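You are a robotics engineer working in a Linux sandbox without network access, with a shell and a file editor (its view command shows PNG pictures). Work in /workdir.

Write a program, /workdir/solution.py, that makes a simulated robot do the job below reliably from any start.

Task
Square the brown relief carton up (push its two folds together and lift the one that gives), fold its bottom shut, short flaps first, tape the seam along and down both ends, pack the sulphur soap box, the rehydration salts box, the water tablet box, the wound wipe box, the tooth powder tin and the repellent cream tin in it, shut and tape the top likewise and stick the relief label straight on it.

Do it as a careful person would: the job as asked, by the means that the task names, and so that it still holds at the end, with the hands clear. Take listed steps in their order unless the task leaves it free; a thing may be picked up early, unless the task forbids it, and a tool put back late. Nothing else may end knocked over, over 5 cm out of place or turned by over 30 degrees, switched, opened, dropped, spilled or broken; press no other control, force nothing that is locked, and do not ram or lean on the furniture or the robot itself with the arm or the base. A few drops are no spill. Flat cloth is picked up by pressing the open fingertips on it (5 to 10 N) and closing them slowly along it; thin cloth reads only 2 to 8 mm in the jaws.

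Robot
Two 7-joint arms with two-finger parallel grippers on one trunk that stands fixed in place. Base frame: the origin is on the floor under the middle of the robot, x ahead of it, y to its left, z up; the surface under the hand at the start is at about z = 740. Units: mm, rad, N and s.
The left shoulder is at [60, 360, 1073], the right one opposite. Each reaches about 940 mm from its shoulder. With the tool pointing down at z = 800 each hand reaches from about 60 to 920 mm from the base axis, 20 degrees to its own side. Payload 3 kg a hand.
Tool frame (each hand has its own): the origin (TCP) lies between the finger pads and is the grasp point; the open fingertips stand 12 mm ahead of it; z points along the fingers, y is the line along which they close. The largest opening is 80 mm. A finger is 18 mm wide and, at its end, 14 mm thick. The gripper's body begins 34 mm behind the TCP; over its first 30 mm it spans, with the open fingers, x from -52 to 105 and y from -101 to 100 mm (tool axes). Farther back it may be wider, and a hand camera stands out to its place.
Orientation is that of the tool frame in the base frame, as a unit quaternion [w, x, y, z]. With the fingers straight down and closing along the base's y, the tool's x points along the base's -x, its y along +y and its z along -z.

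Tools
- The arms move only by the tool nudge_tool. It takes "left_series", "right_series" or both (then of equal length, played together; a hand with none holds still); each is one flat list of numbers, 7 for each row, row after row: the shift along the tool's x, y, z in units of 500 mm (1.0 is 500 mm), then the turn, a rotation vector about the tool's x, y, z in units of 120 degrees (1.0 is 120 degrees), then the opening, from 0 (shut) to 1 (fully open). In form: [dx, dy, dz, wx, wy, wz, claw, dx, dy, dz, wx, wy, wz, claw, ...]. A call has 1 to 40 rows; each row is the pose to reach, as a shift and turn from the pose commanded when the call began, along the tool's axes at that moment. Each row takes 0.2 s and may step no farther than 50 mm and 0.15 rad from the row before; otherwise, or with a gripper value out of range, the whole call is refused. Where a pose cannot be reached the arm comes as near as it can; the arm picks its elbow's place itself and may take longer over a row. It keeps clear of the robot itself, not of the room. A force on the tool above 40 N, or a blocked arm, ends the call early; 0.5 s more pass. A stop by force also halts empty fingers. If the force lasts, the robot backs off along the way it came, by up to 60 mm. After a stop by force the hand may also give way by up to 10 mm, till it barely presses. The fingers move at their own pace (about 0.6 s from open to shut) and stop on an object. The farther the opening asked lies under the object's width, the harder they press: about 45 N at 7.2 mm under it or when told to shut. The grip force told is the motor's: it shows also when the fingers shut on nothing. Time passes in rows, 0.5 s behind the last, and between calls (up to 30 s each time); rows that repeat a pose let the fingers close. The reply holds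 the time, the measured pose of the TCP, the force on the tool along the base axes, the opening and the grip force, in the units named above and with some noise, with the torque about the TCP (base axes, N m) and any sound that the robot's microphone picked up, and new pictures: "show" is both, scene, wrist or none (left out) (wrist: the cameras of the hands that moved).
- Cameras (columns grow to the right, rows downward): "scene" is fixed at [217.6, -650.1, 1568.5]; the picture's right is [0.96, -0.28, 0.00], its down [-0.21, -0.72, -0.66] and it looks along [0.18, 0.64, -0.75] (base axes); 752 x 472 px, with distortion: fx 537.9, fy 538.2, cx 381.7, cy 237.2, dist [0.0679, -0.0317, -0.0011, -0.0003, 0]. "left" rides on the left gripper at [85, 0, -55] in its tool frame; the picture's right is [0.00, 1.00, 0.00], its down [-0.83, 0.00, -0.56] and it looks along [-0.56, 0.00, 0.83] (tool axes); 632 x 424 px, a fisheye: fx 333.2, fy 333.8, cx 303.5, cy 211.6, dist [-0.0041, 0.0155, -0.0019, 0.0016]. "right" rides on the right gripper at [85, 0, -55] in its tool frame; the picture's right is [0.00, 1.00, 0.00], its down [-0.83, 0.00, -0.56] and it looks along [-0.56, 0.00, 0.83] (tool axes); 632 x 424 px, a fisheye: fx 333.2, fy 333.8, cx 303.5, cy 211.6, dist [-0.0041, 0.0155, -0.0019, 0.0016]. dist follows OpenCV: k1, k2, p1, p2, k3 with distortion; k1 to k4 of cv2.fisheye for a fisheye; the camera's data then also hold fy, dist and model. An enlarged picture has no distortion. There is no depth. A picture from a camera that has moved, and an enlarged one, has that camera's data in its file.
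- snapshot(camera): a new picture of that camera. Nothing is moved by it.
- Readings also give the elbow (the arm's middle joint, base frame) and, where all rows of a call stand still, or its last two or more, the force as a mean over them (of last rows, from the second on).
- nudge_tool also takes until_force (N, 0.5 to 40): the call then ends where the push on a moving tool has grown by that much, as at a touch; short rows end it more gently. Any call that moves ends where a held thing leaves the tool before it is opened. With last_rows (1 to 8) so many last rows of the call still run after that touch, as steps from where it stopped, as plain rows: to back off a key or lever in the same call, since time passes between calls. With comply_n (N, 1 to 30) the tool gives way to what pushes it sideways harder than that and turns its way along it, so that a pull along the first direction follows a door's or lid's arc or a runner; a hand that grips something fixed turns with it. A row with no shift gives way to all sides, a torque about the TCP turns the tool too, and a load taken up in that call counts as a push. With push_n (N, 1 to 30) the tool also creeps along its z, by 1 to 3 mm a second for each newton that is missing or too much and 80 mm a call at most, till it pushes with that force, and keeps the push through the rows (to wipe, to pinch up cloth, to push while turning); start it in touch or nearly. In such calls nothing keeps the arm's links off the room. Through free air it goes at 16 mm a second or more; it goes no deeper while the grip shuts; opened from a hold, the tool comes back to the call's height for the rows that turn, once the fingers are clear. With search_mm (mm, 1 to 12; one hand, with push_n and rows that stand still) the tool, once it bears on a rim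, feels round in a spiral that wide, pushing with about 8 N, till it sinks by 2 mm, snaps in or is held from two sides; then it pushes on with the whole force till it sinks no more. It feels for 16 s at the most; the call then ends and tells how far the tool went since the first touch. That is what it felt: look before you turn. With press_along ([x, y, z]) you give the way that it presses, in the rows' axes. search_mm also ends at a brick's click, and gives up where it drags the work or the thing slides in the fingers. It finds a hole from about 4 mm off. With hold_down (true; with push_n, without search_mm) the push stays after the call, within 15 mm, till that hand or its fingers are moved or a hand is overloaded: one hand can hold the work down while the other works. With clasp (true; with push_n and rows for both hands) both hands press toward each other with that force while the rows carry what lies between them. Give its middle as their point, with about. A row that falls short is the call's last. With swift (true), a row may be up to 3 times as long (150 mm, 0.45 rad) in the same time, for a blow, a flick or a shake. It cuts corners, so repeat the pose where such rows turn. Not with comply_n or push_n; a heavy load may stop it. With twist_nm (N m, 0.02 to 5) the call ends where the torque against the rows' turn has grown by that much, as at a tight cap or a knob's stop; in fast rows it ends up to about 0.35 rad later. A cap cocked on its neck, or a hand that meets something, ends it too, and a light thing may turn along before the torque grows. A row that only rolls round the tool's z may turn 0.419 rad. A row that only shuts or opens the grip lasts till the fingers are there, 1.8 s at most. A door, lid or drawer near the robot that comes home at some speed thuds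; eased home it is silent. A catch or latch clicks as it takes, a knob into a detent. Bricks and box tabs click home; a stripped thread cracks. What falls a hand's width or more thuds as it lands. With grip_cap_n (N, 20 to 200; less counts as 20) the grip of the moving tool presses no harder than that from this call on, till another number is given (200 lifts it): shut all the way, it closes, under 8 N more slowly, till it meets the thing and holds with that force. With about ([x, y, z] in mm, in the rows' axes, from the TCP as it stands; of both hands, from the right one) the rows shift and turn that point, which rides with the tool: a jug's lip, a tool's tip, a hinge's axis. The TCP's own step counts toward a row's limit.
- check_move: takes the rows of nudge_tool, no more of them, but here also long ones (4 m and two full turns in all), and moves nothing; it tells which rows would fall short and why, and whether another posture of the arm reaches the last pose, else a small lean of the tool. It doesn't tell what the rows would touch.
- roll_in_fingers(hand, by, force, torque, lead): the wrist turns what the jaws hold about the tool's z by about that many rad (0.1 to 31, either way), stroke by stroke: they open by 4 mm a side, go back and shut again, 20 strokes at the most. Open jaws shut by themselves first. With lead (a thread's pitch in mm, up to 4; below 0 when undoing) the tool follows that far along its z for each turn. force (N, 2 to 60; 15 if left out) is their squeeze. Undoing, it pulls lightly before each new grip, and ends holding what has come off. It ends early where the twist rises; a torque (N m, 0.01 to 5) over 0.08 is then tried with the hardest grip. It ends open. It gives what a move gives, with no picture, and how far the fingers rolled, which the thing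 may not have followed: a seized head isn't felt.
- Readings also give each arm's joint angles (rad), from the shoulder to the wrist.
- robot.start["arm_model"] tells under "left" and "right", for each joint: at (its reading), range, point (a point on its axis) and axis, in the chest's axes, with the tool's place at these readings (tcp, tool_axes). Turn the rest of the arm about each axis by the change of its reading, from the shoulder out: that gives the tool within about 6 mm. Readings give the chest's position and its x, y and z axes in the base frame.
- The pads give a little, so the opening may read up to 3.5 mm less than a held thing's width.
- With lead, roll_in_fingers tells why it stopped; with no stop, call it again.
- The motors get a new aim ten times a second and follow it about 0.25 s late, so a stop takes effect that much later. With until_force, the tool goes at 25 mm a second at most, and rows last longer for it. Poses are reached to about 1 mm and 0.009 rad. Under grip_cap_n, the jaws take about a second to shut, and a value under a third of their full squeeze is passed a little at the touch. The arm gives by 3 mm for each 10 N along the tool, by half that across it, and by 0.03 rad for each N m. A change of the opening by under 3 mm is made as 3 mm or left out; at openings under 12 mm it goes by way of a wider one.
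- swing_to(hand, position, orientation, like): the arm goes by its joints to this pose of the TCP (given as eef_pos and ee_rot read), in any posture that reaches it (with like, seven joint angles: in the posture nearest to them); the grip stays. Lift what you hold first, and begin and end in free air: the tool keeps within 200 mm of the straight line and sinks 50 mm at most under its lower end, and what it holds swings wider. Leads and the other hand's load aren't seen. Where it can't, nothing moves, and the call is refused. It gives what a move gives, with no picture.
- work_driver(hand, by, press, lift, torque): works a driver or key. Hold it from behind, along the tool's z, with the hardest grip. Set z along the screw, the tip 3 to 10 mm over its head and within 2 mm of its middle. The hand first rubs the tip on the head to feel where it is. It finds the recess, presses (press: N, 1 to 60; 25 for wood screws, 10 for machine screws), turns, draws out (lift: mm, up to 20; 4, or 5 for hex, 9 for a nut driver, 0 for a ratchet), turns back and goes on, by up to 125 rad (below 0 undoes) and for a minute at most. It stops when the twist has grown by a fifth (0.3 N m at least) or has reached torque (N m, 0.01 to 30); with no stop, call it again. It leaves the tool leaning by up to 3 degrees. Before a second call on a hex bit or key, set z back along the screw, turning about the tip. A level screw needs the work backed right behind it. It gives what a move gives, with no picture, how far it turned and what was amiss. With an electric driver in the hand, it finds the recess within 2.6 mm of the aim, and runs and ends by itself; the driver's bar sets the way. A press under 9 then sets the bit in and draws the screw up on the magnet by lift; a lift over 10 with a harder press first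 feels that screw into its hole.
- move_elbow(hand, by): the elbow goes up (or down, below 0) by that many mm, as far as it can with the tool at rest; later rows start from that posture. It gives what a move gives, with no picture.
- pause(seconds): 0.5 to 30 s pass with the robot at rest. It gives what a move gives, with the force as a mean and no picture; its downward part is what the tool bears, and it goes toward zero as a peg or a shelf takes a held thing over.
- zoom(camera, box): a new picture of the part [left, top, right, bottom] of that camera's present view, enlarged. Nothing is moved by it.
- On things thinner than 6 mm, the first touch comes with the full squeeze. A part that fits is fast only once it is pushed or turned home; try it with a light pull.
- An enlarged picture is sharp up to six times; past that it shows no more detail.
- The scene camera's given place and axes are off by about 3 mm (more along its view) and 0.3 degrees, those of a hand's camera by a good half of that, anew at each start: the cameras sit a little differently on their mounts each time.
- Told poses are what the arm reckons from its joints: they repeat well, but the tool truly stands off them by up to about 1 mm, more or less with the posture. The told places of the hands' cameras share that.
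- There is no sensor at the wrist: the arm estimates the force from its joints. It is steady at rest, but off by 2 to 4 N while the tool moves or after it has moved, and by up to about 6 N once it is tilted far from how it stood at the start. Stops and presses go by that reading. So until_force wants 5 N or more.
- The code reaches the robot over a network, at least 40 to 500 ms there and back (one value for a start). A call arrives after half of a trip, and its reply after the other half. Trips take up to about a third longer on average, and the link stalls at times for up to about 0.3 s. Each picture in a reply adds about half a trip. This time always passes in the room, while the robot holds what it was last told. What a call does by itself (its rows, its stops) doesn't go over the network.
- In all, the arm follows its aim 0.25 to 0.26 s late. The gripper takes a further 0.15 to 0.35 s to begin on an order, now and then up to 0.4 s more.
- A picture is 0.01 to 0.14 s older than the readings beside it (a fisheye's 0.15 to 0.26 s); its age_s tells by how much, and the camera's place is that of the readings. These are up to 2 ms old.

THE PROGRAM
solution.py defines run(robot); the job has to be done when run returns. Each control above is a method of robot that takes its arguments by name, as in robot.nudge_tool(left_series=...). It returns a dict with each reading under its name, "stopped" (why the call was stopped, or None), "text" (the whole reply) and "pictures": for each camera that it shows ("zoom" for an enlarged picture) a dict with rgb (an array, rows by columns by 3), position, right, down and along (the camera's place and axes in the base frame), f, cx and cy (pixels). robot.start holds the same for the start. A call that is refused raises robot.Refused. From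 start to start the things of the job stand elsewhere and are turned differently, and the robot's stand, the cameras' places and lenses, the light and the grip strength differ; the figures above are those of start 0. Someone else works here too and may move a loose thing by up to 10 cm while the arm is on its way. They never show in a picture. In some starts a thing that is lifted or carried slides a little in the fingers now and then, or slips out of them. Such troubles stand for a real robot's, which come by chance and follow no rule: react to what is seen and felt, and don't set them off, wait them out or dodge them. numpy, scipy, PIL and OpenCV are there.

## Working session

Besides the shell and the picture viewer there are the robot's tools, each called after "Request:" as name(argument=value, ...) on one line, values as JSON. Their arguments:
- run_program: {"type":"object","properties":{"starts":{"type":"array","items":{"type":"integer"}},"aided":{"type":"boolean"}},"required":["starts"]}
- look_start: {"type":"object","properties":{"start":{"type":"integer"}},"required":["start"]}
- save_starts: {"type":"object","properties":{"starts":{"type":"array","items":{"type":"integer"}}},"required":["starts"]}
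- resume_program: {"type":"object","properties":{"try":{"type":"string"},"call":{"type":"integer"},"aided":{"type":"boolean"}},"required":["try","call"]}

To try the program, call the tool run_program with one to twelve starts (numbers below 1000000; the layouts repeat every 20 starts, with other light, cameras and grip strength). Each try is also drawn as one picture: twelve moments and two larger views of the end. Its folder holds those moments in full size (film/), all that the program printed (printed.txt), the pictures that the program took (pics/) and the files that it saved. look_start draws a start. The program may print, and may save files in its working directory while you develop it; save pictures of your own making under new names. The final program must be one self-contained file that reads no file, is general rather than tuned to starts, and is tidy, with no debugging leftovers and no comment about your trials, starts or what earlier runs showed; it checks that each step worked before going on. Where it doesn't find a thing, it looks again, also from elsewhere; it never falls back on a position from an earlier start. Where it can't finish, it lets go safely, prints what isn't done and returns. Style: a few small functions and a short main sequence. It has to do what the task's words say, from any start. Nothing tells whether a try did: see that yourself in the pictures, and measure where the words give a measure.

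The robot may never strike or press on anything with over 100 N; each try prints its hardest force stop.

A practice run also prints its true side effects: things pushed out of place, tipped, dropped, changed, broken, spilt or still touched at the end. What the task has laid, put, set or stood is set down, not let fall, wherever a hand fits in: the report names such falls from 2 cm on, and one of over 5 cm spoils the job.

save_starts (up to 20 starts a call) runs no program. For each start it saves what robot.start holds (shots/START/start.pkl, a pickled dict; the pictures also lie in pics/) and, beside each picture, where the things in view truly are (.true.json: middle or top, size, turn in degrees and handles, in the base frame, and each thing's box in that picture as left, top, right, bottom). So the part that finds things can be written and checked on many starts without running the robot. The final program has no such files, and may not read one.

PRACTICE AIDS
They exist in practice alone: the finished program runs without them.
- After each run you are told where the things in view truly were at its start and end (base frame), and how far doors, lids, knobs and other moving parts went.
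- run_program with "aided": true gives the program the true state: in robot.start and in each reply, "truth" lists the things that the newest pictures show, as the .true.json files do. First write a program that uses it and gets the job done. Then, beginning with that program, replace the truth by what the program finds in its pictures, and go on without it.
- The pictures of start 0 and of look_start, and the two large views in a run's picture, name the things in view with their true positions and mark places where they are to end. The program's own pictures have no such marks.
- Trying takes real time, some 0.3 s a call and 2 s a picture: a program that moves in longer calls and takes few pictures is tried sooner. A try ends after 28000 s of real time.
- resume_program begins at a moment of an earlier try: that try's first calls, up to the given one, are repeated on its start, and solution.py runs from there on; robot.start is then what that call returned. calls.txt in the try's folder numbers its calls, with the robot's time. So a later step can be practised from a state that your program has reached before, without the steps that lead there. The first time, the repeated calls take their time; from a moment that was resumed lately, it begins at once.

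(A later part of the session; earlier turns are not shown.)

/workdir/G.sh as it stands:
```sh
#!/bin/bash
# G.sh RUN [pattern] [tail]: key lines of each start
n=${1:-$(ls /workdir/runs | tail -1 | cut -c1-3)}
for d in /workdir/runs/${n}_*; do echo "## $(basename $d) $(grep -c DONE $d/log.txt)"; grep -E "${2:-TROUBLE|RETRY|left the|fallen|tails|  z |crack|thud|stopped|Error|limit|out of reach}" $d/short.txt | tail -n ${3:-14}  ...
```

Request:
run_program(starts=[20,23,25,26,27,28,30,34], aided=true)

```text
start 20: the program ran to its end; ended at 1071 s after 395 calls; force stops 0; side effects: none; picture: runs/130_start20/film.png
truly, at the start (base frame, mm): brown relief carton middle [465.0, -46.0, 742.0], turned -77.0 degrees; sulphur soap box middle [276.0, 136.0, 754.0], turned 154.0 degrees; brown relief carton inside top [426.0, -54.0, 838.0], turned -77.0 degrees; rehydration salts box middle [439.0, 288.0, 756.0], turned -159.0 degrees; water tablet box middle [438.0, 141.0, 752.0], turned 58.0 degrees; wound wipe box middle [310.0, 265.0, 755.0], turned 160.0 degrees; tooth powder tin middle [489.0, 393.0, 757.0], turned 120.0 degrees; repellent cream tin middle [588.0, 338.0, 754.0], turned -146.0 degrees; relief label middle [541.0, 165.0, 815.0], turned -101.0 degrees; carton leaflet middle [780.0, -57.0, 873.0], turned -84.0 degrees; brown relief carton back top flap middle [598.0, -210.0, 752.0], turned to 0.0 degrees (shut 90.0, open 0.0); brown relief carton right top flap middle [598.0, -225.0, 745.0], turned to -0.0 degrees (shut 90.0, open 0.0); brown relief carton back wall middle [507.0, -231.0, 752.0], turned to 178.0 degrees (shut 90.0, open 0.0); brown relief carton front top flap middle [556.0, -25.0, 742.0], turned to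 0.0 degrees (shut 90.0, open 0.0); brown relief carton left top flap middle [549.0, -11.0, 749.0], turned to 0.0 degrees (shut 90.0, open 0.0); label feeder middle [568.0, 159.0, 777.0], turned -101.0 degrees
truly, at the end (base frame, mm): brown relief carton middle [543.0, -84.0, 787.0], turned -23.0 degrees; relief label middle [530.0, -135.0, 835.0], turned -113.0 degrees; brown relief carton left top flap middle [447.0, -149.0, 829.0], turned to 89.9 degrees (shut 90.0, open 0.0); brown relief carton back top flap middle [487.0, -218.0, 833.0], turned to 89.9 degrees (shut 90.0, open 0.0); brown relief carton front top flap middle [525.0, -129.0, 833.0], turned to 90.2 degrees (shut 90.0, open 0.0); brown relief carton right top flap middle [564.0, -198.0, 829.0], turned to 89.9 degrees (shut 90.0, open 0.0)
truly, parts that move: brown relief carton back top flap turns from 90 (shut) to 0 (open) degrees: 0 at the start, -98.7 to 90.3 on the way, 89.9 at the end; brown relief carton right top flap turns from 90 (shut) to 0 (open) degrees: -0 at the start, -0 to 100.8 on the way, 89.9 at the end; brown relief carton back wall turns from 90 (shut) to 0 (open) degrees: 178 at the start, 45.5 to 178 on the way, 90 at the end; brown relief carton front top flap turns from 90 (shut) to 0 (open) degrees: 0 at the start, -99.3 to 90.8 on the way, 90.2 at the end; brown relief carton left top flap turns from 90 (shut) to 0 (open) degrees: 0 at the start, 0 to 102 on the way, 89.9 at the end; brown relief carton left wall turns from 90 (shut) to 0 (open) degrees: 2 at the start, 2 to 134.5 on the way, 90 at the end; brown relief carton left bottom flap turns from 90 (shut) to 0 (open) degrees: 0 at the start, 0 to 147.1 on the way, 89.8 at the end; brown relief carton back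 bottom flap turns from 90 (shut) to 0 (open) degrees: 0 at the start, 0 to 90.3 on the way, 90 at the end

start 23: the program ran to its end; ended at 1128 s after 385 calls; force stops 0; side effects: none; picture: runs/130_start23/film.png
truly, at the start (base frame, mm): brown relief carton middle [403.0, -85.0, 742.0], turned -90.0 degrees; sulphur soap box middle [290.0, 134.0, 754.0], turned 53.0 degrees; brown relief carton inside top [363.0, -85.0, 838.0], turned -90.0 degrees; rehydration salts box middle [424.0, 316.0, 756.0], turned 82.0 degrees; water tablet box middle [286.0, 251.0, 752.0], turned -121.0 degrees; wound wipe box middle [397.0, 193.0, 755.0], turned 33.0 degrees; tooth powder tin middle [543.0, 265.0, 757.0], turned -21.0 degrees; repellent cream tin middle [629.0, 251.0, 754.0], turned -128.0 degrees; relief label middle [516.0, 116.0, 815.0], turned -90.0 degrees; carton leaflet middle [757.0, -180.0, 873.0], turned -90.0 degrees; label feeder middle [544.0, 116.0, 777.0], turned -90.0 degrees; brown relief carton back top flap middle [497.0, -275.0, 752.0], turned to 0.0 degrees (shut 90.0, open 0.0); brown relief carton front top flap middle [497.0, -85.0, 742.0], turned to 0.0 degrees (shut 90.0, open 0.0); brown relief carton left top flap middle [493.0, -70.0, 749.0], turned to 0.0 degrees (shut 90.0, open 0.0); brown relief carton back wall middle [403.0, -275.0, 752.0], turned to 178.0 degrees (shut 90.0, open 0.0); brown relief carton left wall middle [403.0, -70.0, 749.0], turned to 2.0 degrees (shut 90.0, open 0.0)
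truly, at the end (base frame, mm): brown relief carton middle [522.0, -129.0, 787.0], turned -23.0 degrees; relief label middle [506.0, -180.0, 835.0], turned -114.0 degrees; brown relief carton left top flap middle [425.0, -193.0, 829.0], turned to 89.9 degrees (shut 90.0, open 0.0); brown relief carton back top flap middle [465.0, -263.0, 833.0], turned to 90.0 degrees (shut 90.0, open 0.0); brown relief carton front top flap middle [503.0, -174.0, 833.0], turned to 90.1 degrees (shut 90.0, open 0.0); brown relief carton right top flap middle [542.0, -244.0, 829.0], turned to 89.9 degrees (shut 90.0, open 0.0)
truly, parts that move: brown relief carton back top flap turns from 90 (shut) to 0 (open) degrees: 0 at the start, -98.5 to 90.2 on the way, 90 at the end; brown relief carton front top flap turns from 90 (shut) to 0 (open) degrees: 0 at the start, -99.5 to 90.8 on the way, 90.1 at the end; brown relief carton left top flap turns from 90 (shut) to 0 (open) degrees: 0 at the start, 0 to 101.9 on the way, 89.9 at the end; brown relief carton back wall turns from 90 (shut) to 0 (open) degrees: 178 at the start, 45 to 178 on the way, 90.2 at the end; brown relief carton left wall turns from 90 (shut) to 0 (open) degrees: 2 at the start, 2 to 135 on the way, 89.8 at the end; brown relief carton back bottom flap turns from 90 (shut) to 0 (open) degrees: 0 at the start, 0 to 90.3 on the way, 90 at the end; brown relief carton right wall turns from 90 (shut) to 0 (open) degrees: 2 at the start, 2 to 90.9 on the way, 89.8 at the end; brown relief carton right top flap turns from 90 (shut) to 0 (open) degrees: -0 at the start, -0 to 100.8 on the way, 89.9 at the end

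start 25: the program ran to its end; ended at 752 s after 264 calls; force stops 0; side effects: none; picture: runs/130_start25/film.png
truly, at the start (base frame, mm): brown relief carton middle [608.0, -55.0, 742.0], turned -125.0 degrees; sulphur soap box middle [442.0, 136.0, 754.0], turned -124.0 degrees; brown relief carton inside top [575.0, -32.0, 838.0], turned -125.0 degrees; rehydration salts box middle [575.0, 217.0, 756.0], turned 3.0 degrees; water tablet box middle [455.0, 317.0, 752.0], turned -93.0 degrees; wound wipe box middle [585.0, 325.0, 755.0], turned 127.0 degrees; tooth powder tin middle [568.0, 133.0, 757.0], turned -81.0 degrees; repellent cream tin middle [714.0, 349.0, 754.0], turned 38.0 degrees; relief label middle [682.0, 171.0, 815.0], turned -87.0 degrees; brown relief carton back wall middle [500.0, -211.0, 752.0], turned to 178.0 degrees (shut 90.0, open 0.0); brown relief carton back top flap middle [577.0, -264.0, 752.0], turned to 0.0 degrees (shut 90.0, open 0.0); brown relief carton left wall middle [616.0, -42.0, 749.0], turned to 2.0 degrees (shut 90.0, open 0.0); brown relief carton left top flap middle [690.0, -93.0, 749.0], turned to 0.0 degrees (shut 90.0, open 0.0); brown relief carton front top flap middle [685.0, -108.0, 742.0], turned to 0.0 degrees (shut 90.0, open 0.0); brown relief carton back bottom flap middle [423.0, -158.0, 752.0], turned to 0.0 degrees (shut 90.0, open 0.0); brown relief carton right bottom flap middle [417.0, -172.0, 745.0], turned to -0.0 degrees (shut 90.0, open 0.0)
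truly, at the end (base frame, mm): brown relief carton middle [529.0, -76.0, 881.0], turned -148.0 degrees; sulphur soap box middle [442.0, 136.0, 754.0], turned -124.0 degrees; rehydration salts box middle [575.0, 217.0, 756.0], turned 3.0 degrees; water tablet box middle [455.0, 317.0, 752.0], turned -93.0 degrees; wound wipe box middle [585.0, 325.0, 755.0], turned 127.0 degrees; tooth powder tin middle [517.0, 312.0, 757.0], turned -71.0 degrees; repellent cream tin middle [714.0, 349.0, 754.0], turned 38.0 degrees; relief label middle [682.0, 171.0, 815.0], turned -87.0 degrees; brown relief carton front bottom flap middle [550.0, -109.0, 956.0], turned to 53.6 degrees (shut 90.0, open 0.0); brown relief carton left bottom flap middle [635.0, -124.0, 923.0], turned to 89.7 degrees (shut 90.0, open 0.0); brown relief carton back bottom flap middle [613.0, -207.0, 956.0], turned to 53.6 degrees (shut 90.0, open 0.0); brown relief carton right bottom flap middle [527.0, -192.0, 923.0], turned to 89.7 degrees (shut 90.0, open 0.0); brown relief carton right wall middle [487.0, -218.0, 881.0], turned to 90.2 degrees (shut 90.0, open 0.0); brown relief carton left wall middle [676.0, -98.0, 881.0], turned to 90.2 degrees (shut 90.0, open 0.0); brown relief carton back wall middle [633.0, -239.0, 881.0], turned to 89.8 degrees (shut 90.0, open 0.0); brown relief carton right top flap middle [487.0, -218.0, 792.0], turned to -0.0 degrees (shut 90.0, open 0.0)
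truly, parts that move: brown relief carton back wall turns from 90 (shut) to 0 (open) degrees: 178 at the start, 45 to 178 on the way, 89.8 at the end; brown relief carton back top flap turns from 90 (shut) to 0 (open) degrees: 0 at the start, 0 to 1.4 on the way, 1.1 at the end; brown relief carton left wall turns from 90 (shut) to 0 (open) degrees: 2 at the start, 2 to 135 on the way, 90.2 at the end; brown relief carton left top flap turns from 90 (shut) to 0 (open) degrees: 0 at the start, 0 to 0 on the way, 0 at the end; brown relief carton front top flap turns from 90 (shut) to 0 (open) degrees: 0 at the start, 0 to 1.9 on the way, 1.3 at the end; brown relief carton back bottom flap turns from 90 (shut) to 0 (open) degrees: 0 at the start, 0 to 90.2 on the way, 53.6 at the end; brown relief carton right bottom flap turns from 90 (shut) to 0 (open) degrees: -0 at the start, -0 to 146.6 on the way, 89.7 at the end; brown relief carton left bottom flap turns from 90 (shut) to 0 (open) degrees: 0 at the start, 0 to 146.6 on the way, 89.7 at the end
The work with the tape gun was broken off: a pose was out of reach
Trying again: the tape does not lie as it should
The work with the tape gun was broken off: a pose was out of reach
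Trying again: the tape does not lie as it should
The work with the tape gun was broken off: a pose was out of reach
Trying again: the tape does not lie as it should
The work with the tape gun was broken off: a pose was out of reach

start 26: the program ran to its end; ended at 752 s after 311 calls; force stops 0; side effects: relief carton back bottom is still touched; relief carton front bottom is still touched; picture: runs/130_start26/film.png
truly, at the start (base frame, mm): brown relief carton middle [471.0, -220.0, 742.0], turned -70.0 degrees; sulphur soap box middle [389.0, 59.0, 754.0], turned 168.0 degrees; brown relief carton inside top [434.0, -234.0, 838.0], turned -70.0 degrees; rehydration salts box middle [509.0, 73.0, 756.0], turned 154.0 degrees; water tablet box middle [388.0, 179.0, 752.0], turned -61.0 degrees; wound wipe box middle [517.0, -34.0, 755.0], turned 74.0 degrees; tooth powder tin middle [718.0, 177.0, 757.0], turned 107.0 degrees; repellent cream tin middle [639.0, 122.0, 754.0], turned -61.0 degrees; relief label middle [639.0, 7.0, 815.0], turned -103.0 degrees; brown relief carton left wall middle [466.0, -206.0, 749.0], turned to 2.0 degrees (shut 90.0, open 0.0); brown relief carton left top flap middle [551.0, -176.0, 749.0], turned to 0.0 degrees (shut 90.0, open 0.0); brown relief carton front top flap middle [559.0, -189.0, 742.0], turned to 0.0 degrees (shut 90.0, open 0.0); label feeder middle [666.0, 1.0, 777.0], turned -103.0 degrees; brown relief carton left bottom flap middle [381.0, -237.0, 749.0], turned to 0.0 degrees (shut 90.0, open 0.0); brown relief carton back wall middle [535.0, -399.0, 752.0], turned to 178.0 degrees (shut 90.0, open 0.0); brown relief carton front bottom flap middle [383.0, -252.0, 742.0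], turned to 0.0 degrees (shut 90.0, open 0.0)
truly, at the end (base frame, mm): brown relief carton middle [404.0, -195.0, 881.0], turned -146.0 degrees; sulphur soap box middle [389.0, 59.0, 754.0], turned 168.0 degrees; brown relief carton inside top [458.0, -275.0, 921.0], turned -146.0 degrees; rehydration salts box middle [509.0, 73.0, 756.0], turned 154.0 degrees; water tablet box middle [388.0, 179.0, 752.0], turned -61.0 degrees; wound wipe box middle [517.0, -34.0, 755.0], turned 74.0 degrees; tooth powder tin middle [718.0, 177.0, 757.0], turned 107.0 degrees; repellent cream tin middle [639.0, 122.0, 754.0], turned -61.0 degrees; relief label middle [639.0, 7.0, 815.0], turned -103.0 degrees; brown relief carton right bottom flap middle [406.0, -311.0, 923.0], turned to 90.0 degrees (shut 90.0, open 0.0); brown relief carton right wall middle [366.0, -338.0, 881.0], turned to 90.3 degrees (shut 90.0, open 0.0); brown relief carton front bottom flap middle [431.0, -235.0, 927.0], turned to 90.2 degrees (shut 90.0, open 0.0); brown relief carton back bottom flap middle [487.0, -315.0, 927.0], turned to 90.2 degrees (shut 90.0, open 0.0); brown relief carton left bottom flap middle [512.0, -240.0, 923.0], turned to 90.0 degrees (shut 90.0, open 0.0); brown relief carton back wall middle [514.0, -355.0, 881.0], turned to 89.7 degrees (shut 90.0, open 0.0); brown relief carton right top flap middle [366.0, -338.0, 791.0], turned to -0.0 degrees (shut 90.0, open 0.0)
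truly, parts that move: brown relief carton left wall turns from 90 (shut) to 0 (open) degrees: 2 at the start, 2 to 134.8 on the way, 90.3 at the end; brown relief carton left top flap turns from 90 (shut) to 0 (open) degrees: 0 at the start, 0 to 0 on the way, 0 at the end; brown relief carton front top flap turns from 90 (shut) to 0 (open) degrees: 0 at the start, 0 to 2 on the way, 2 at the end; brown relief carton left bottom flap turns from 90 (shut) to 0 (open) degrees: 0 at the start, 0 to 146.9 on the way, 90 at the end; brown relief carton back wall turns from 90 (shut) to 0 (open) degrees: 178 at the start, 45.2 to 178 on the way, 89.7 at the end; brown relief carton front bottom flap turns from 90 (shut) to 0 (open) degrees: 0 at the start, -0.1 to 90.3 on the way, 90.2 at the end; brown relief carton back bottom flap turns from 90 (shut) to 0 (open) degrees: 0 at the start, 0 to 90.3 on the way, 90.2 at the end; brown relief carton right bottom flap turns from 90 (shut) to 0 (open) degrees: -0 at the start, -0 to 146 on the way, 90 at the end
Trying again: the tape does not lie as it should
Trying again: the tape does not lie as it should
Trying again: the tape does not lie as it should

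start 27: the program ran to its end; ended at 1005 s after 391 calls; force stops 0; side effects: none; picture: runs/130_start27/film.png
truly, at the start (base frame, mm): brown relief carton middle [403.0, -85.0, 742.0], turned -90.0 degrees; sulphur soap box middle [428.0, 329.0, 754.0], turned 153.0 degrees; brown relief carton inside top [363.0, -85.0, 838.0], turned -90.0 degrees; rehydration salts box middle [383.0, 220.0, 756.0], turned -88.0 degrees; water tablet box middle [270.0, 140.0, 752.0], turned -107.0 degrees; wound wipe box middle [401.0, 85.0, 755.0], turned -57.0 degrees; tooth powder tin middle [337.0, 305.0, 757.0], turned 45.0 degrees; repellent cream tin middle [646.0, 223.0, 754.0], turned 97.0 degrees; relief label middle [516.0, 116.0, 815.0], turned -90.0 degrees; carton leaflet middle [757.0, -180.0, 873.0], turned -90.0 degrees; brown relief carton left top flap middle [493.0, -70.0, 749.0], turned to 0.0 degrees (shut 90.0, open 0.0); brown relief carton front top flap middle [497.0, -85.0, 742.0], turned to 0.0 degrees (shut 90.0, open 0.0); label feeder middle [544.0, 116.0, 777.0], turned -90.0 degrees; brown relief carton left wall middle [403.0, -70.0, 749.0], turned to 2.0 degrees (shut 90.0, open 0.0); brown relief carton back top flap middle [497.0, -275.0, 752.0], turned to 0.0 degrees (shut 90.0, open 0.0); brown relief carton right top flap middle [493.0, -290.0, 745.0], turned to -0.0 degrees (shut 90.0, open 0.0)
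truly, at the end (base frame, mm): brown relief carton middle [535.0, -135.0, 787.0], turned -23.0 degrees; relief label middle [519.0, -183.0, 835.0], turned -113.0 degrees; brown relief carton back top flap middle [477.0, -268.0, 833.0], turned to 89.9 degrees (shut 90.0, open 0.0); brown relief carton left top flap middle [437.0, -199.0, 829.0], turned to 89.9 degrees (shut 90.0, open 0.0); brown relief carton front top flap middle [516.0, -179.0, 833.0], turned to 90.2 degrees (shut 90.0, open 0.0); brown relief carton right top flap middle [555.0, -248.0, 829.0], turned to 89.9 degrees (shut 90.0, open 0.0)
truly, parts that move: brown relief carton left top flap turns from 90 (shut) to 0 (open) degrees: 0 at the start, 0 to 104.1 on the way, 89.9 at the end; brown relief carton front top flap turns from 90 (shut) to 0 (open) degrees: 0 at the start, -99.5 to 90.9 on the way, 90.2 at the end; brown relief carton left wall turns from 90 (shut) to 0 (open) degrees: 2 at the start, 2 to 134 on the way, 90.4 at the end; brown relief carton back top flap turns from 90 (shut) to 0 (open) degrees: 0 at the start, -99.4 to 90.2 on the way, 89.9 at the end; brown relief carton right top flap turns from 90 (shut) to 0 (open) degrees: -0 at the start, -0 to 105.5 on the way, 89.9 at the end; brown relief carton back wall turns from 90 (shut) to 0 (open) degrees: 178 at the start, 46 to 178 on the way, 89.6 at the end; brown relief carton right wall turns from 90 (shut) to 0 (open) degrees: 2 at the start, 2 to 134 on the way, 90.4 at the end; brown relief carton back bottom flap turns from 90 (shut) to 0 (open) degrees: 0 at the start, 0 to 90.3 on the way, 90 at the end

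start 28: the program ran to its end; ended at 1089 s after 421 calls; force stops 3, the hardest at 40 N; side effects: relief carton back top is still touched; relief carton front top is still touched; picture: runs/130_start28/film.png
truly, at the start (base frame, mm): brown relief carton middle [403.0, -235.0, 742.0], turned -90.0 degrees; sulphur soap box middle [279.0, -74.0, 754.0], turned 87.0 degrees; brown relief carton inside top [363.0, -235.0, 838.0], turned -90.0 degrees; rehydration salts box middle [400.0, 62.0, 756.0], turned -102.0 degrees; water tablet box middle [271.0, 114.0, 752.0], turned 140.0 degrees; wound wipe box middle [604.0, 161.0, 755.0], turned -171.0 degrees; tooth powder tin middle [418.0, 173.0, 757.0], turned -168.0 degrees; repellent cream tin middle [504.0, 170.0, 754.0], turned 111.0 degrees; relief label middle [516.0, -34.0, 815.0], turned -90.0 degrees; brown relief carton back top flap middle [497.0, -425.0, 752.0], turned to 0.0 degrees (shut 90.0, open 0.0); brown relief carton back wall middle [403.0, -425.0, 752.0], turned to 178.0 degrees (shut 90.0, open 0.0); brown relief carton right top flap middle [493.0, -440.0, 745.0], turned to -0.0 degrees (shut 90.0, open 0.0); brown relief carton right wall middle [403.0, -440.0, 745.0], turned to 2.0 degrees (shut 90.0, open 0.0); brown relief carton left top flap middle [493.0, -220.0, 749.0], turned to 0.0 degrees (shut 90.0, open 0.0); brown relief carton front top flap middle [497.0, -235.0, 742.0], turned to 0.0 degrees (shut 90.0, open 0.0); brown relief carton left wall middle [403.0, -220.0, 749.0], turned to 2.0 degrees (shut 90.0, open 0.0)
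truly, at the end (base frame, mm): brown relief carton middle [488.0, -208.0, 787.0], turned -23.0 degrees; relief label middle [516.0, -34.0, 815.0], turned -90.0 degrees; brown relief carton right top flap middle [508.0, -322.0, 829.0], turned to 89.9 degrees (shut 90.0, open 0.0); brown relief carton right wall middle [552.0, -341.0, 787.0], turned to 90.2 degrees (shut 90.0, open 0.0); brown relief carton left top flap middle [391.0, -273.0, 829.0], turned to 89.9 degrees (shut 90.0, open 0.0); brown relief carton left wall middle [347.0, -254.0, 787.0], turned to 90.2 degrees (shut 90.0, open 0.0); brown relief carton back top flap middle [430.0, -342.0, 833.0], turned to 90.0 degrees (shut 90.0, open 0.0); brown relief carton front top flap middle [469.0, -253.0, 833.0], turned to 90.2 degrees (shut 90.0, open 0.0); brown relief carton back wall middle [411.0, -386.0, 787.0], turned to 89.8 degrees (shut 90.0, open 0.0); label feeder middle [544.0, -34.0, 777.0], turned -90.0 degrees; red tape gun middle [427.0, -650.0, 769.0], turned 2.0 degrees; carton leaflet middle [757.0, -330.0, 873.0], turned -90.0 degrees
truly, parts that move: brown relief carton back top flap turns from 90 (shut) to 0 (open) degrees: 0 at the start, -99.1 to 90.3 on the way, 90 at the end; brown relief carton back wall turns from 90 (shut) to 0 (open) degrees: 178 at the start, 45 to 178 on the way, 89.8 at the end; brown relief carton right top flap turns from 90 (shut) to 0 (open) degrees: -0 at the start, -0 to 102 on the way, 89.9 at the end; brown relief carton right wall turns from 90 (shut) to 0 (open) degrees: 2 at the start, 2 to 135 on the way, 90.2 at the end; brown relief carton left top flap turns from 90 (shut) to 0 (open) degrees: 0 at the start, 0 to 103.7 on the way, 89.9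 at the end; brown relief carton front top flap turns from 90 (shut) to 0 (open) degrees: 0 at the start, -99.4 to 90.8 on the way, 90.2 at the end; brown relief carton left wall turns from 90 (shut) to 0 (open) degrees: 2 at the start, 2 to 135 on the way, 90.2 at the end; brown relief carton back bottom flap turns from 90 (shut) to 0 (open) degrees: 0 at the start, 0 to 90.3 on the way, 90.1 at the end
Trying again: a pose was out of reach
Trying again: stopped in row 13 (left hand): the force on the tool passed its limit at 40 N (the readings are from after the stop); the commanded pose is now the measured one
Trying again: stopped in row 13 (left hand): the force on the tool passed its limit at 40 N (the readings are from after the stop); the commanded pose is now the measured one

start 30: the program ran to its end; ended at 981 s after 408 calls; force stops 0; side effects: none; picture: runs/130_start30/film.png
truly, at the start (base frame, mm): brown relief carton middle [463.0, -233.0, 742.0], turned -61.0 degrees; sulphur soap box middle [334.0, -41.0, 754.0], turned 179.0 degrees; brown relief carton inside top [428.0, -253.0, 838.0], turned -61.0 degrees; rehydration salts box middle [566.0, 240.0, 756.0], turned 114.0 degrees; water tablet box middle [351.0, 184.0, 752.0], turned 132.0 degrees; wound wipe box middle [458.0, 172.0, 755.0], turned -92.0 degrees; tooth powder tin middle [400.0, 43.0, 757.0], turned -89.0 degrees; repellent cream tin middle [672.0, 155.0, 754.0], turned 103.0 degrees; relief label middle [586.0, 12.0, 815.0], turned -82.0 degrees; label feeder middle [613.0, 16.0, 777.0], turned -82.0 degrees; brown relief carton back bottom flap middle [473.0, -445.0, 752.0], turned to 0.0 degrees (shut 90.0, open 0.0); brown relief carton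 back wall middle [555.0, -399.0, 752.0], turned to 178.0 degrees (shut 90.0, open 0.0); brown relief carton right bottom flap middle [484.0, -456.0, 745.0], turned to -0.0 degrees (shut 90.0, open 0.0); brown relief carton left bottom flap middle [377.0, -264.0, 749.0], turned to 0.0 degrees (shut 90.0, open 0.0); brown relief carton left wall middle [455.0, -220.0, 749.0], turned to 2.0 degrees (shut 90.0, open 0.0); brown relief carton front bottom flap middle [381.0, -279.0, 742.0], turned to 0.0 degrees (shut 90.0, open 0.0)
truly, at the end (base frame, mm): brown relief carton middle [485.0, -159.0, 787.0], turned -23.0 degrees; relief label middle [476.0, -210.0, 835.0], turned -112.0 degrees; brown relief carton back top flap middle [429.0, -293.0, 833.0], turned to 90.0 degrees (shut 90.0, open 0.0); brown relief carton left top flap middle [389.0, -224.0, 829.0], turned to 89.9 degrees (shut 90.0, open 0.0); brown relief carton front top flap middle [467.0, -203.0, 833.0], turned to 90.2 degrees (shut 90.0, open 0.0); brown relief carton right top flap middle [507.0, -273.0, 829.0], turned to 89.9 degrees (shut 90.0, open 0.0)
truly, parts that move: brown relief carton back bottom flap turns from 90 (shut) to 0 (open) degrees: 0 at the start, 0 to 90.3 on the way, 90 at the end; brown relief carton back wall turns from 90 (shut) to 0 (open) degrees: 178 at the start, 45.5 to 178 on the way, 90 at the end; brown relief carton right bottom flap turns from 90 (shut) to 0 (open) degrees: -0 at the start, -0 to 146.2 on the way, 89.8 at the end; brown relief carton left bottom flap turns from 90 (shut) to 0 (open) degrees: 0 at the start, 0 to 146.7 on the way, 89.8 at the end; brown relief carton left wall turns from 90 (shut) to 0 (open) degrees: 2 at the start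, 2 to 134.5 on the way, 90 at the end; brown relief carton front bottom flap turns from 90 (shut) to 0 (open) degrees: 0 at the start, -0.2 to 90.3 on the way, 90 at the end; brown relief carton back top flap turns from 90 (shut) to 0 (open) degrees: 0 at the start, -98.8 to 90.3 on the way, 90 at the end; brown relief carton left top flap turns from 90 (shut) to 0 (open) degrees: 0 at the start, 0 to 102.4 on the way, 89.9 at the end

start 34: the program ran to its end; ended at 1170 s after 431 calls; force stops 0; side effects: none; picture: runs/130_start34/film.png
truly, at the start (base frame, mm): brown relief carton middle [543.0, -70.0, 742.0], turned -82.0 degrees; sulphur soap box middle [427.0, 424.0, 754.0], turned 177.0 degrees; brown relief carton inside top [504.0, -76.0, 838.0], turned -82.0 degrees; rehydration salts box middle [501.0, 317.0, 756.0], turned -134.0 degrees; water tablet box middle [416.0, 283.0, 752.0], turned -94.0 degrees; wound wipe box middle [517.0, 197.0, 755.0], turned -154.0 degrees; tooth powder tin middle [652.0, 412.0, 757.0], turned -103.0 degrees; repellent cream tin middle [611.0, 332.0, 754.0], turned 160.0 degrees; relief label middle [634.0, 172.0, 815.0], turned -75.0 degrees; brown relief carton left top flap middle [630.0, -42.0, 749.0], turned to 0.0 degrees (shut 90.0, open 0.0); brown relief carton front top flap middle [636.0, -57.0, 742.0], turned to 0.0 degrees (shut 90.0, open 0.0); brown relief carton back top flap middle [663.0, -245.0, 752.0], turned to 0.0 degrees (shut 90.0, open 0.0); brown relief carton left wall middle [541.0, -55.0, 749.0], turned to 2.0 degrees (shut 90.0, open 0.0); brown relief carton right top flap middle [662.0, -260.0, 745.0], turned to -0.0 degrees (shut 90.0, open 0.0);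 brown relief carton back wall middle [570.0, -258.0, 752.0], turned to 178.0 degrees (shut 90.0, open 0.0); brown relief carton right wall middle [573.0, -273.0, 745.0], turned to 2.0 degrees (shut 90.0, open 0.0)
truly, at the end (base frame, mm): brown relief carton middle [575.0, -47.0, 787.0], turned -23.0 degrees; relief label middle [557.0, -95.0, 835.0], turned -113.0 degrees; brown relief carton back top flap middle [521.0, -182.0, 833.0], turned to 89.9 degrees (shut 90.0, open 0.0); brown relief carton left top flap middle [480.0, -111.0, 829.0], turned to 89.9 degrees (shut 90.0, open 0.0); brown relief carton front top flap middle [556.0, -91.0, 833.0], turned to 90.2 degrees (shut 90.0, open 0.0); brown relief carton right top flap middle [597.0, -161.0, 829.0], turned to 89.9 degrees (shut 90.0, open 0.0)
truly, parts that move: brown relief carton left top flap turns from 90 (shut) to 0 (open) degrees: 0 at the start, 0 to 102.5 on the way, 89.9 at the end; brown relief carton front top flap turns from 90 (shut) to 0 (open) degrees: 0 at the start, -99.6 to 90.8 on the way, 90.2 at the end; brown relief carton back top flap turns from 90 (shut) to 0 (open) degrees: 0 at the start, -99 to 90.3 on the way, 89.9 at the end; brown relief carton left wall turns from 90 (shut) to 0 (open) degrees: 2 at the start, 2 to 133.2 on the way, 89.3 at the end; brown relief carton right top flap turns from 90 (shut) to 0 (open) degrees: -0 at the start, -0 to 99.2 on the way, 89.9 at the end; brown relief carton back wall turns from 90 (shut) to 0 (open) degrees: 178 at the start, 46.8 to 178 on the way, 90.8 at the end; brown relief carton right wall turns from 90 (shut) to 0 (open) degrees: 2 at the start, 2 to 133.2 on the way, 89.3 at the end; brown relief carton back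 bottom flap turns from 90 (shut) to 0 (open) degrees: 0 at the start, 0 to 90.3 on the way, 90 at the end
The work with the tape gun was broken off: a pose was out of reach
Trying again: the tape does not lie as it should
```

```bash
cd /workdir; ./G.sh 130 "MOVED|TROUBLE|RETRY|REFUSED|left the|fallen|tails|thud|limit|out of reach|leant|Error|label \("
```

```text
## 130_start20 1
  fit@8 relief label (542,163,-11.1)  0.95 | [541,165,815] y-101 t0
  tails,centre [64, 63, 0.3, 1.9]
  tails,centre [52, 36, 1.1, 1.9]
  fit@368 relief label (541,164,-11.6)  0.90 | [541,165,815] y-101 t0
  fit@395 relief label (530,-136,-22.8)  0.91 | [530,-135,835] y-113 t0
## 130_start23 1
  fit@8 relief label (515,116,-0.0)  0.95 | [516,116,815] y-90 t0
  tails,centre [64, 60, 0.3, 0.3]
  tails,centre [90, 70, 1.9, 1.1]
  fit@358 relief label (515,117,-0.2)  0.89 | [516,116,815] y-90 t0
  fit@385 relief label (505,-180,-23.9)  0.93 | [506,-180,835] y-114 t0
## 130_start25 0
RETRY 164 a pose was out of reach ['use_gun:1071', '<lambda>:1186', 'stroke:1135', 'move:1124']
   166 TEXT ['right hand out of reach, approached as far as the arm can: row 4 (row 4: the arm is stretched; short by 20.0 mm and 0.0 rad)']
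  tails,centre [86, 36, -9.4, 36.4]
RETRY 175 the tape does not lie as it should ['tape_shut:1189']
   205 TEXT ['right hand out of reach, approached as far as the arm can: row 5 (row 5: the arm is stretched; short by 18.0 mm and 0.0 rad)']
RETRY 205 a pose was out of reach ['use_gun:1071', '<lambda>:1186', 'stroke:1135', 'move:1124']
   207 TEXT ['right hand out of reach, approached as far as the arm can: row 4 (row 4: the arm is stretched; short by 10.0 mm and 0.0 rad)']
  tails,centre [86, 40, -13.9, 36.4]
RETRY 216 the tape does not lie as it should ['tape_shut:1189']
   249 TEXT ['right hand out of reach, approached as far as the arm can: row 5 (row 5: the arm is stretched; short by 18.0 mm and 0.0 rad)']
RETRY 249 a pose was out of reach ['use_gun:1071', '<lambda>:1186', 'stroke:1135', 'move:1124']
   251 TEXT ['right hand out of reach, approached as far as the arm can: row 4 (row 4: the arm is stretched; short by 10.0 mm and 0.0 rad)']
  tails,centre [66, 82, -16.9, 36.4]
TROUBLE 263 the tape does not lie as it should ['steps:1595', 'attempt:1498', 'tape_shut:1189', 'check:32']
## 130_start26 0
REFUSED 206 swing_to right it found no way there; nothing moved
   218 TEXT ['the right upper arm leant on something, up to 14 N']
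   219 TEXT ['the right upper arm leant on something, up to 19 N']
   220 TEXT ['the right upper arm leant on something, up to 6 N']
  tails,centre [66, 49, -1.9, -1.9]
RETRY 238 the tape does not lie as it should ['tape_shut:1189']
265[663] r[472,-769,815] F[-1,0,0] w0.0 in row 5 (right hand): the held thing left the tool; the commanded pose is now the measured one
  fallen@281 [541, -768, 349, 26, 2, -1] 10599 | [505,-769,769] y-10 t0
  tails,centre [64, 62, -1.9, -1.1]
RETRY 284 the tape does not lie as it should ['tape_shut:1189']
REFUSED 301 swing_to right it found no way there; nothing moved
REFUSED 306 swing_to right it found no way there; nothing moved
   306 TEXT ['the right upper arm leant on something, up to 13 N']
TROUBLE 306 stopped in row 4 (left hand): the arm was blocked (forearm on the other arm); the commanded pose is now the measured one ['steps:1595', 'attempt:1498', 'tape_shut:1186', 'use_gun:1067', 'take_gun:967', 'travel:265', 's
## 130_start27 1
  fit@8 relief label (515,117,-0.1)  0.97 | [516,116,815] y-90 t0
  tails,centre [64, 63, 2.6, 0.3]
  tails,centre [90, 90, 2.6, 1.1]
  fit@364 relief label (515,117,-0.1)  0.90 | [516,116,815] y-90 t0
  fit@391 relief label (518,-182,-22.9)  0.91 | [519,-183,835] y-113 t0
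## 130_start28 0
  tails,centre [64, 63, 1.9, 0.3]
  tails,centre [74, 40, 1.9, -0.4]
   395 TEXT ['right hand out of reach, approached as far as the arm can: row 2 (row 2: joint 4 at its end (1 is at the shoulder); short by 9.0 mm and 0.0 rad)']
RETRY 395 a pose was out of reach ['turn_shut_carton:1408']
   398 TEXT ['left hand out of reach, approached as far as the arm can: row 10 (row 10: the arm would meet the other arm; short by 30.0 mm and 0.105 rad)']
REFUSED 400 swing_to left it found no way there; nothing moved
   400 TEXT ['left hand out of reach, approached as far as the arm can: row 1 (row 1: the arm would meet the other arm; short by 28.0 mm and 0.087 rad)']
   401 TEXT ['left hand out of reach, approached as far as the arm can: row 1 (row 1: the arm would meet the other arm; short by 27.0 mm and 0.087 rad)']
406[1056] l[384,-167,847] F[-2,5,7] r[512,-422,847] F[-2,2,4] w0.0 in row 13 (left hand): the force on the tool passed its limit at 40 N (the readings are from after the stop); the commande
RETRY 406 stopped in row 13 (left hand): the force on the tool passed its limit at 40 N (the readings are from after the stop); the commanded pose is now the measured one ['turn_shut_carton:1406', 'touched:213']
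414[1074] l[382,-166,846] F[-3,2,6] r[515,-420,847] F[0,2,6] w0.0 in row 13 (left hand): the force on the tool passed its limit at 40 N (the readings are from after the stop); the commande
RETRY 414 stopped in row 13 (left hand): the force on the tool passed its limit at 40 N (the readings are from after the stop); the commanded pose is now the measured one ['turn_shut_carton:1406', 'touched:213']
419[1089] l[384,-168,846] F[0,0,1] r[518,-421,846] F[0,2,5] w0.0 in row 13 (left hand): the force on the tool passed its limit at 40 N (the readings are from after the stop); the commande
TROUBLE 419 stopped in row 13 (left hand): the force on the tool passed its limit at 40 N (the readings are from after the stop); the commanded pose is now the measured one ['steps:1595', 'attempt:1498', 'turn_shut_carton:1406', '
## 130_start30 1
  fit@8 relief label (586,12,7.7)  0.93 | [586,12,815] y-82 t0
  tails,centre [63, 63, 0.3, 1.1]
  tails,centre [20, 55, 1.1, -0.4]
  fit@381 relief label (586,13,7.5)  0.90 | [586,12,815] y-82 t0
  fit@408 relief label (476,-209,-22.0)  0.91 | [476,-210,835] y-112 t0
## 130_start34 1
  fit@8 relief label (634,173,15.6)  0.95 | [634,172,815] y-75 t0
   114 TEXT ['right hand out of reach, approached as far as the arm can: row 8 (row 8: the arm is stretched; short by 9.0 mm and 0.0 rad)']
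RETRY 114 a pose was out of reach ['use_gun:1071', '<lambda>:1186', 'stroke:1135', 'move:1124']
  tails,centre [44, 75, -37.9, 36.4]
RETRY 125 the tape does not lie as it should ['tape_shut:1189']
  tails,centre [64, 66, 0.3, 0.3]
  tails,centre [37, 62, 1.1, 0.3]
  fit@404 relief label (634,172,15.5)  0.89 | [634,172,815] y-75 t0
MOVED 412 label feeder [-2.  0.  0.  0.]
  fit@431 relief label (557,-94,-23.1)  0.90 | [557,-95,835] y-113 t0
```

```bash
cd /workdir; grep edges runs/130*/short.txt | cut -c6-; grep -nE "^>|tape \[|  tape|fit@.*carton" runs/130_start26/short.txt | cut -c1-150| tail -28; awk '/^19[5-9]\[|^20[0-9]\[|^21[0-9]\[|REFUSED 206/' runs/130_start26/log.txt | cut -c1-160
```

```text
130_start20/short.txt:edges 220.0 -764.0 504.0 686.0 open (390,-67,0.0) park (420,-647,0.0) spot (490,-167,33.0) worth 11
130_start23/short.txt:edges 220.0 -812.0 456.0 670.0 open (390,-124,0.0) park (420,-694,0.0) spot (470,-214,33.0) worth 40
130_start25/short.txt:edges 372.0 -812.0 456.0 866.0 open (487,-84,0.0) park (572,-639,0.0) spot (582,-159,33.0) worth 64
130_start26/short.txt:edges 320.0 -912.0 356.0 798.0 open (435,-218,0.0) park (520,-753,0.0) spot (460,-273,33.0) worth 52
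130_start27/short.txt:edges 220.0 -816.0 456.0 670.0 open (390,-123,0.0) park (420,-693,0.0) spot (470,-213,33.0) worth 40
130_start28/short.txt:edges 220.0 -964.0 308.0 670.0 open (390,-274,0.0) park (420,-784,0.0) spot (440,-294,33.0) worth 41
130_start30/short.txt:edges 272.0 -912.0 356.0 754.0 open (390,-233,0.0) park (472,-743,0.0) spot (462,-258,33.0) worth 64
130_start34/short.txt:edges 320.0 -768.0 504.0 830.0 open (435,3,0.0) park (520,-627,0.0) spot (550,-147,33.0) worth 65
28:>> turn it for taping @70
29:  fit@78 carton (457,-273,33.6) [0, 0, 105, 1, 103] 0.97 | C[405,-191,881] y-147 t90 I[458,-273,921] kw 89 lbf 90 lw 91 rbf 89 rw 91
30:>> fold the bottom's long flaps @78
31:  fit@84 carton (458,-272,34.3) [0, 56, 94, 52, 96] 0.94 | C[406,-192,881] y-146 t90 I[459,-272,921] fbf 52 kbf 52 kw 90 lbf 90 lw 90 rbf 89 rw 90
32:>> tape the bottom @84
33:  fit@95 carton (458,-273,34.4) [0, 94, 95, 95, 94] 0.82 | C[406,-192,881] y-146 t90 I[459,-273,921] fbf 90 kbf 90 kw 90 lbf 90 rbf 90 rw 90
34:> take_gun @95
37:> stroke @107
40:> recover_gun @109
42:> turn_gun @124
44:> turn_gun @149
46:  fit@177 carton (457,-272,33.9) [-1, 56, 112, 55, 120] 0.96 | C[406,-192,881] y-147 t90 I[459,-273,921] fbf 54 kbf 54 kw 90 lbf 90 lw 90 rbf 89 rw
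48:  tape [0.   0.12 0.  ]
50:  fit@181 carton (458,-272,34.7) [1, 56, 112, 54, 125] 0.93 | C[406,-192,881] y-147 t90 I[459,-273,921] fbf 54 kbf 54 kw 90 lbf 90 lw 90 rbf 89 rw 
51:  fit@192 carton (458,-274,34.1) [1, 99, 94, 99, 88] 0.82 | C[406,-193,881] y-147 t90 I[459,-274,921] fbf 90 kbf 90 kw 90 lbf 90 rbf 90 rw 90
52:> take_gun @192
56:> stroke @204
67:  fit@238 carton (456,-273,34.4) [-1, 87, 97, 87, 90] 0.98 | C[403,-194,881] y-146 t90 I[458,-274,921] fbf 90 kbf 90 kw 90 lbf 90 lw 90 rbf 90 rw 9
69:  tape [1. 1. 0.]
71:  fit@242 carton (456,-275,34.8) [0, 99, 97, 84, 95] 0.98 | C[403,-194,881] y-146 t90 I[458,-274,921] fbf 90 kbf 90 kw 90 lbf 90 lw 90 rbf 90 rw 90
72:  fit@253 carton (458,-275,34.9) [1, 87, 93, 91, 98] 0.82 | C[404,-196,881] y-146 t90 I[459,-276,921] fbf 90 kbf 90 kw 90 lbf 90 rbf 90 rw 90
73:> take_gun @253
77:> recover_gun @266
79:  fit@284 carton (456,-274,34.5) [0, 87, 92, 87, 94] 0.98 | C[403,-195,881] y-146 t90 I[458,-275,921] fbf 90 kbf 90 kw 90 lbf 90 lw 90 rbf 90 rw 90
81:  tape [1. 1. 0.]
83:  fit@288 carton (456,-274,34.9) [0, 92, 92, 91, 94] 0.98 | C[403,-195,881] y-146 t90 I[458,-275,921] fbf 90 kbf 90 kw 90 lbf 90 lw 90 rbf 90 rw 90
84:  fit@299 carton (457,-275,35.0) [1, 97, 96, 97, 93] 0.83 | C[404,-195,881] y-146 t90 I[458,-275,921] fbf 90 kbf 90 kw 90 lbf 90 rbf 90 rw 90
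85:> take_gun @299
195[511] r[480,-637,1056] F[-1,1,-1] 
196[512] r[480,-637,1056] F[-1,1,-1] 
197[513] r[480,-637,1056] F[-1,1,-1] 
198[514] r[477,-655,1010] F[-1,0,-1] 
199[516] r[476,-656,840] F[-1,0,0] 
200[517] r[476,-656,840] F[0,0,0] 
201[519] r[478,-655,816] F[1,-1,0] 
202[523] r[477,-655,770] F[0,0,0] 
203[525] r[477,-655,770] F[0,0,1] w21.8 
204[527] r[478,-656,815] F[-1,1,-5] w21.8 
205[530] r[478,-656,1000] F[-1,0,-4] w21.8 
REFUSED 206 swing_to right it found no way there; nothing moved
206[534] r[567,-428,1182] F[-1,0,-3] w21.8 
207[538] r[596,-173,1068] F[-3,2,-2] w21.8 
208[541] r[587,-177,1106] F[2,3,-3] w22.4 
209[544] r[552,-202,1133] F[-2,1,-3] w21.8 
210[547] r[516,-228,1128] F[-2,1,4] w21.8 
211[549] l[332,-146,1036] F[-1,-2,-1] 
212[553] r[424,-289,1128] F[-1,2,1] w21.8 
213[556] l[502,-196,977] F[-3,0,-4] 
214[559] l[503,-196,944] F[-3,-1,-2] 
215[561] l[504,-197,942] F[-2,1,14] 
216[563] r[388,-314,1128] F[-1,2,4] w21.8 
217[566] r[246,-409,1060] F[-2,0,-2] w21.8 
218[570] r[229,-423,1035] F[0,-6,4] w23.0 
219[572] r[230,-422,1000] F[2,-4,0] w26.8 
```

```bash
cd /workdir; grep -c REFUSED runs/130*/short.txt | tr '\n' ' '; grep -h REFUSED runs/130_start26/short.txt | cut -c1-90; awk '/^177\[/,/^198\[/' runs/130_start26/log.txt | cut -c1-170; ls runs/130_start26/pics | tail -30 | tr '\n' ' '; cat kin.py | head -70
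```

```text
runs/130_start20/short.txt:0 runs/130_start23/short.txt:0 runs/130_start25/short.txt:0 runs/130_start26/short.txt:4 runs/130_start27/short.txt:0 runs/130_start28/short.txt:1 runs/130_start30/short.txt:0 runs/130_start34/short.txt:0 REFUSED 198 swing_to right it found no way there; nothing moved
REFUSED 206 swing_to right it found no way there; nothing moved
REFUSED 301 swing_to right it found no way there; nothing moved
REFUSED 306 swing_to right it found no way there; nothing moved
177[475] l[572,-56,1169] F[-2,-1,-1] r[334,-486,1168] F[0,1,-1] 
  fit@177 carton (457,-272,33.9) [-1, 56, 112, 55, 120] 0.96 | C[406,-192,881] y-147 t90 I[459,-273,921] fbf 54 kbf 54 kw 90 lbf 90 lw 90 rbf 89 rw 90
  tails,centre [82, 20, -37.9, 36.4]
  tape [0.   0.12 0.  ]
RETRY 177 the tape does not lie as it should ['tape_shut:1189']
178[477] l[572,-56,1169] F[-2,-1,-1] 
179[478] r[334,-486,1168] F[0,1,-1] 
180[480] l[329,-89,1226] F[-1,-2,-1] r[457,-497,1227] F[-2,0,-1] 
181[481] l[329,-89,1226] F[-1,-2,-1] r[458,-496,1227] F[-2,0,-1] 
  fit@181 carton (458,-272,34.7) [1, 56, 112, 54, 125] 0.93 | C[406,-192,881] y-147 t90 I[459,-273,921] fbf 54 kbf 54 kw 90 lbf 90 lw 90 rbf 89 rw 90
182[486] l[295,-144,1149] F[-2,0,-1] r[550,-297,1123] F[-2,-1,1] 
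183[488] l[308,-175,1000] F[-2,-1,-1] r[526,-224,1030] F[-1,0,0] 
184[490] r[528,-225,946] F[-1,1,8] 
185[492] l[399,-306,964] F[-1,0,-2] 
186[493] l[400,-306,948] F[0,-1,2] 
187[495] l[400,-307,944] F[0,0,13] 
188[497] r[602,-318,1092] F[-1,-1,0] 
189[501] r[422,-230,1184] F[-1,-1,0] 
190[502] r[422,-230,1184] F[-1,-1,0] 
191[504] r[457,-496,1228] F[-1,1,-3] 
192[505] r[457,-496,1228] F[0,0,-3] 
  fit@192 carton (458,-274,34.1) [1, 99, 94, 99, 88] 0.82 | C[406,-193,881] y-147 t90 I[459,-274,921] fbf 90 kbf 90 kw 90 lbf 90 rbf 90 rw 90
> take_gun @192
193[506] r[457,-496,1228] F[0,0,-3] 
194[510]S r[478,-637,1055] F[-1,0,-1] 
195[511] r[480,-637,1056] F[-1,1,-1] 
196[512] r[480,-637,1056] F[-1,1,-1] 
  fit@196 gun (525,-665,-35.3)  0.95 | 
197[513] r[480,-637,1056] F[-1,1,-1] 
REFUSED 198 swing_to right it found no way there; nothing moved
198[514] r[477,-655,1010] F[-1,0,-1] 
293_right.json 293_right.png 295_right.json 295_right.png 300_right.json 300_right.png 304_right.json 304_right.png 316_right.json 316_right.png 321_right.json 321_right.png 325_right.json 325_right.png 328_left.json 328_left.png 328_right.json 328_right.png 332_left.json 332_left.png 332_right.json 332_right.png 342_right.json 342_right.png 344_right.json 344_right.png 350_right.json 350_right.png 354_scene.json 354_scene.png import numpy as np, pickle
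from scipy.spatial.transform import Rotation as Rot
from devlib import *
S=pickle.load(open('/workdir/shots/3/start.pkl','rb')); M=S['arm_model']; CH=A(S['chest position'])
def rod(a,t):
    K=A([[0,-a[2],a[1]],[a[2],0,-a[0]],[-a[1],a[0],0]]); return np.eye(3)+np.sin(t)*K+(1-np.cos(t))*K@K
def fk(h,q):
    m=M[h]; R=np.eye(3); t=np.zeros(3); P=[];Ax=[]
    for i in range(7):
        a=unit(m['axis'][i]); p=A(m['point'][i]); P.append(R@p+t+CH); Ax.append(R@a)
        Q=rod(a,q[i]-m['at'][i]); t=t+R@(p-Q@p); R=R@Q
    return R@A(m['tcp'])+t+CH,R@A(m['tool_axes']).T,A(P),A(Ax)
def ik(h,q,p,R,q0=None,n=30,k=.1):
    q=A(q,float); lo,hi=A(M[h]['range']).T
    for _ in range(n):
        c,Rc,P,Ax=fk(h,q); e=np.r_[(p-c)/300,Rot.from_matrix(R@Rc.T).as_rotvec()]
        J=np.vstack([np.cross(Ax,c-P).T/300,Ax.T]); Ji=J.T@np.linalg.inv(J@J.T+1e-3*np.eye(6))
        d=Ji@e
        if q0 is not None: d+=(np.eye(7)-np.linalg.pinv(J)@J)@(A(q0)-q)*k
        q=np.clip(q+np.clip(d,-.3,.3),lo,hi)
    c,Rc,P,Ax=fk(h,q)
    return q,np.linalg.norm(p-c),Rot.from_matrix(R@Rc.T).magnitude(),P
def path(h,q,W,q0=None,show=True):
    p,R=fk(h,q)[:2]; lo,hi=A(M[h]['range']).T
    for p1,R1 in W:
        p1=A(p1,float); rv=Rot.from_matrix(R.T@R1).as_rotvec(); m=int(max(1,np.linalg.norm(p1-p)/40,np.linalg.norm(rv)/.15))
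        for j in range(1,m+1): q,e,er,P=ik(h,q,p+(p1-p)*j/m,R@Rot.from_rotvec(rv*j/m).as_matrix(),q0,n=4 if j<m else 12)
        p,R=p1,R1
        if show: print(h[0],p1.round(),'q',q.round(2),'marg',np.minimum(q-lo,hi-q).min().round(2),'err',round(e),round(er,2),'elb',P[3].round(),'wr',P[4].round())
    return q
```

```bash
cd /workdir; grep -nE " (47[3-9]|48[0-9]|49[0-9]|50[0-9]|51[0-4])\.[0-9] s" runs/130_start26/calls.txt | cut -d: -f2 | tr '\n' ';'; awk '/^160\[/,/^177\[/' runs/130_start26/log.txt | cut -c1-140
```

```text
176 473.3 s nudge_tool;177 475.1 s nudge_tool;178 476.6 s nudge_tool;179 477.5 s nudge_tool;180 480.1 s nudge_tool;181 481.1 s nudge_tool;182 485.6 s nudge_tool;183 487.5 s nudge_tool;184 489.9 s nudge_tool;185 491.6 s nudge_tool;186 492.7 s nudge_tool;187 495.1 s nudge_tool;188 497.2 s nudge_tool;189 500.7 s nudge_tool;190 501.6 s nudge_tool;191 504.0 s nudge_tool;192 504.9 s nudge_tool;193 506.2 s nudge_tool;194 509.8 s swing_to;195 510.7 s nudge_tool;196 511.6 s nudge_tool;197 512.8 s nudge_tool;198 514.5 s nudge_tool;160[436] r[479,-634,836] F[0,0,-2] w33.8 in row 9 (right hand): the force on the tool changed by as much as was asked; the commanded pose no
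161[438] r[479,-634,836] F[-1,1,-1] 
162[440] r[464,-680,871] F[-2,3,0] 
163[441] r[466,-680,1010] F[-1,1,0] 
164[443]S r[433,-657,1058] F[1,1,0] 
165[444] r[433,-657,1058] F[1,1,0] 
166[445] r[433,-657,1058] F[1,1,0] 
167[446] r[433,-657,1058] F[1,1,0] 
168[449]S r[461,-585,1096] F[-1,0,-2] 
169[450] r[461,-584,1096] F[-1,0,-1] 
170[451] r[461,-584,1096] F[-1,0,-1] 
171[452] r[461,-584,1096] F[-1,0,-1] 
172[455]S r[348,-694,1143] F[0,0,0] 
173[456] r[349,-693,1142] F[0,0,0] 
174[457] r[348,-694,1142] F[0,0,0] 
  fallen@174 [557, -680, 324, 27, 2, 0] 11878 | [524,-666,769] y-35 t0
175[468] r[348,-694,1142] F[0,0,0] 
176[473] l[572,-55,1169] F[-2,-2,-1] r[334,-486,1168] F[0,1,-1] 
177[475] l[572,-56,1169] F[-2,-1,-1] r[334,-486,1168] F[0,1,-1] 
```

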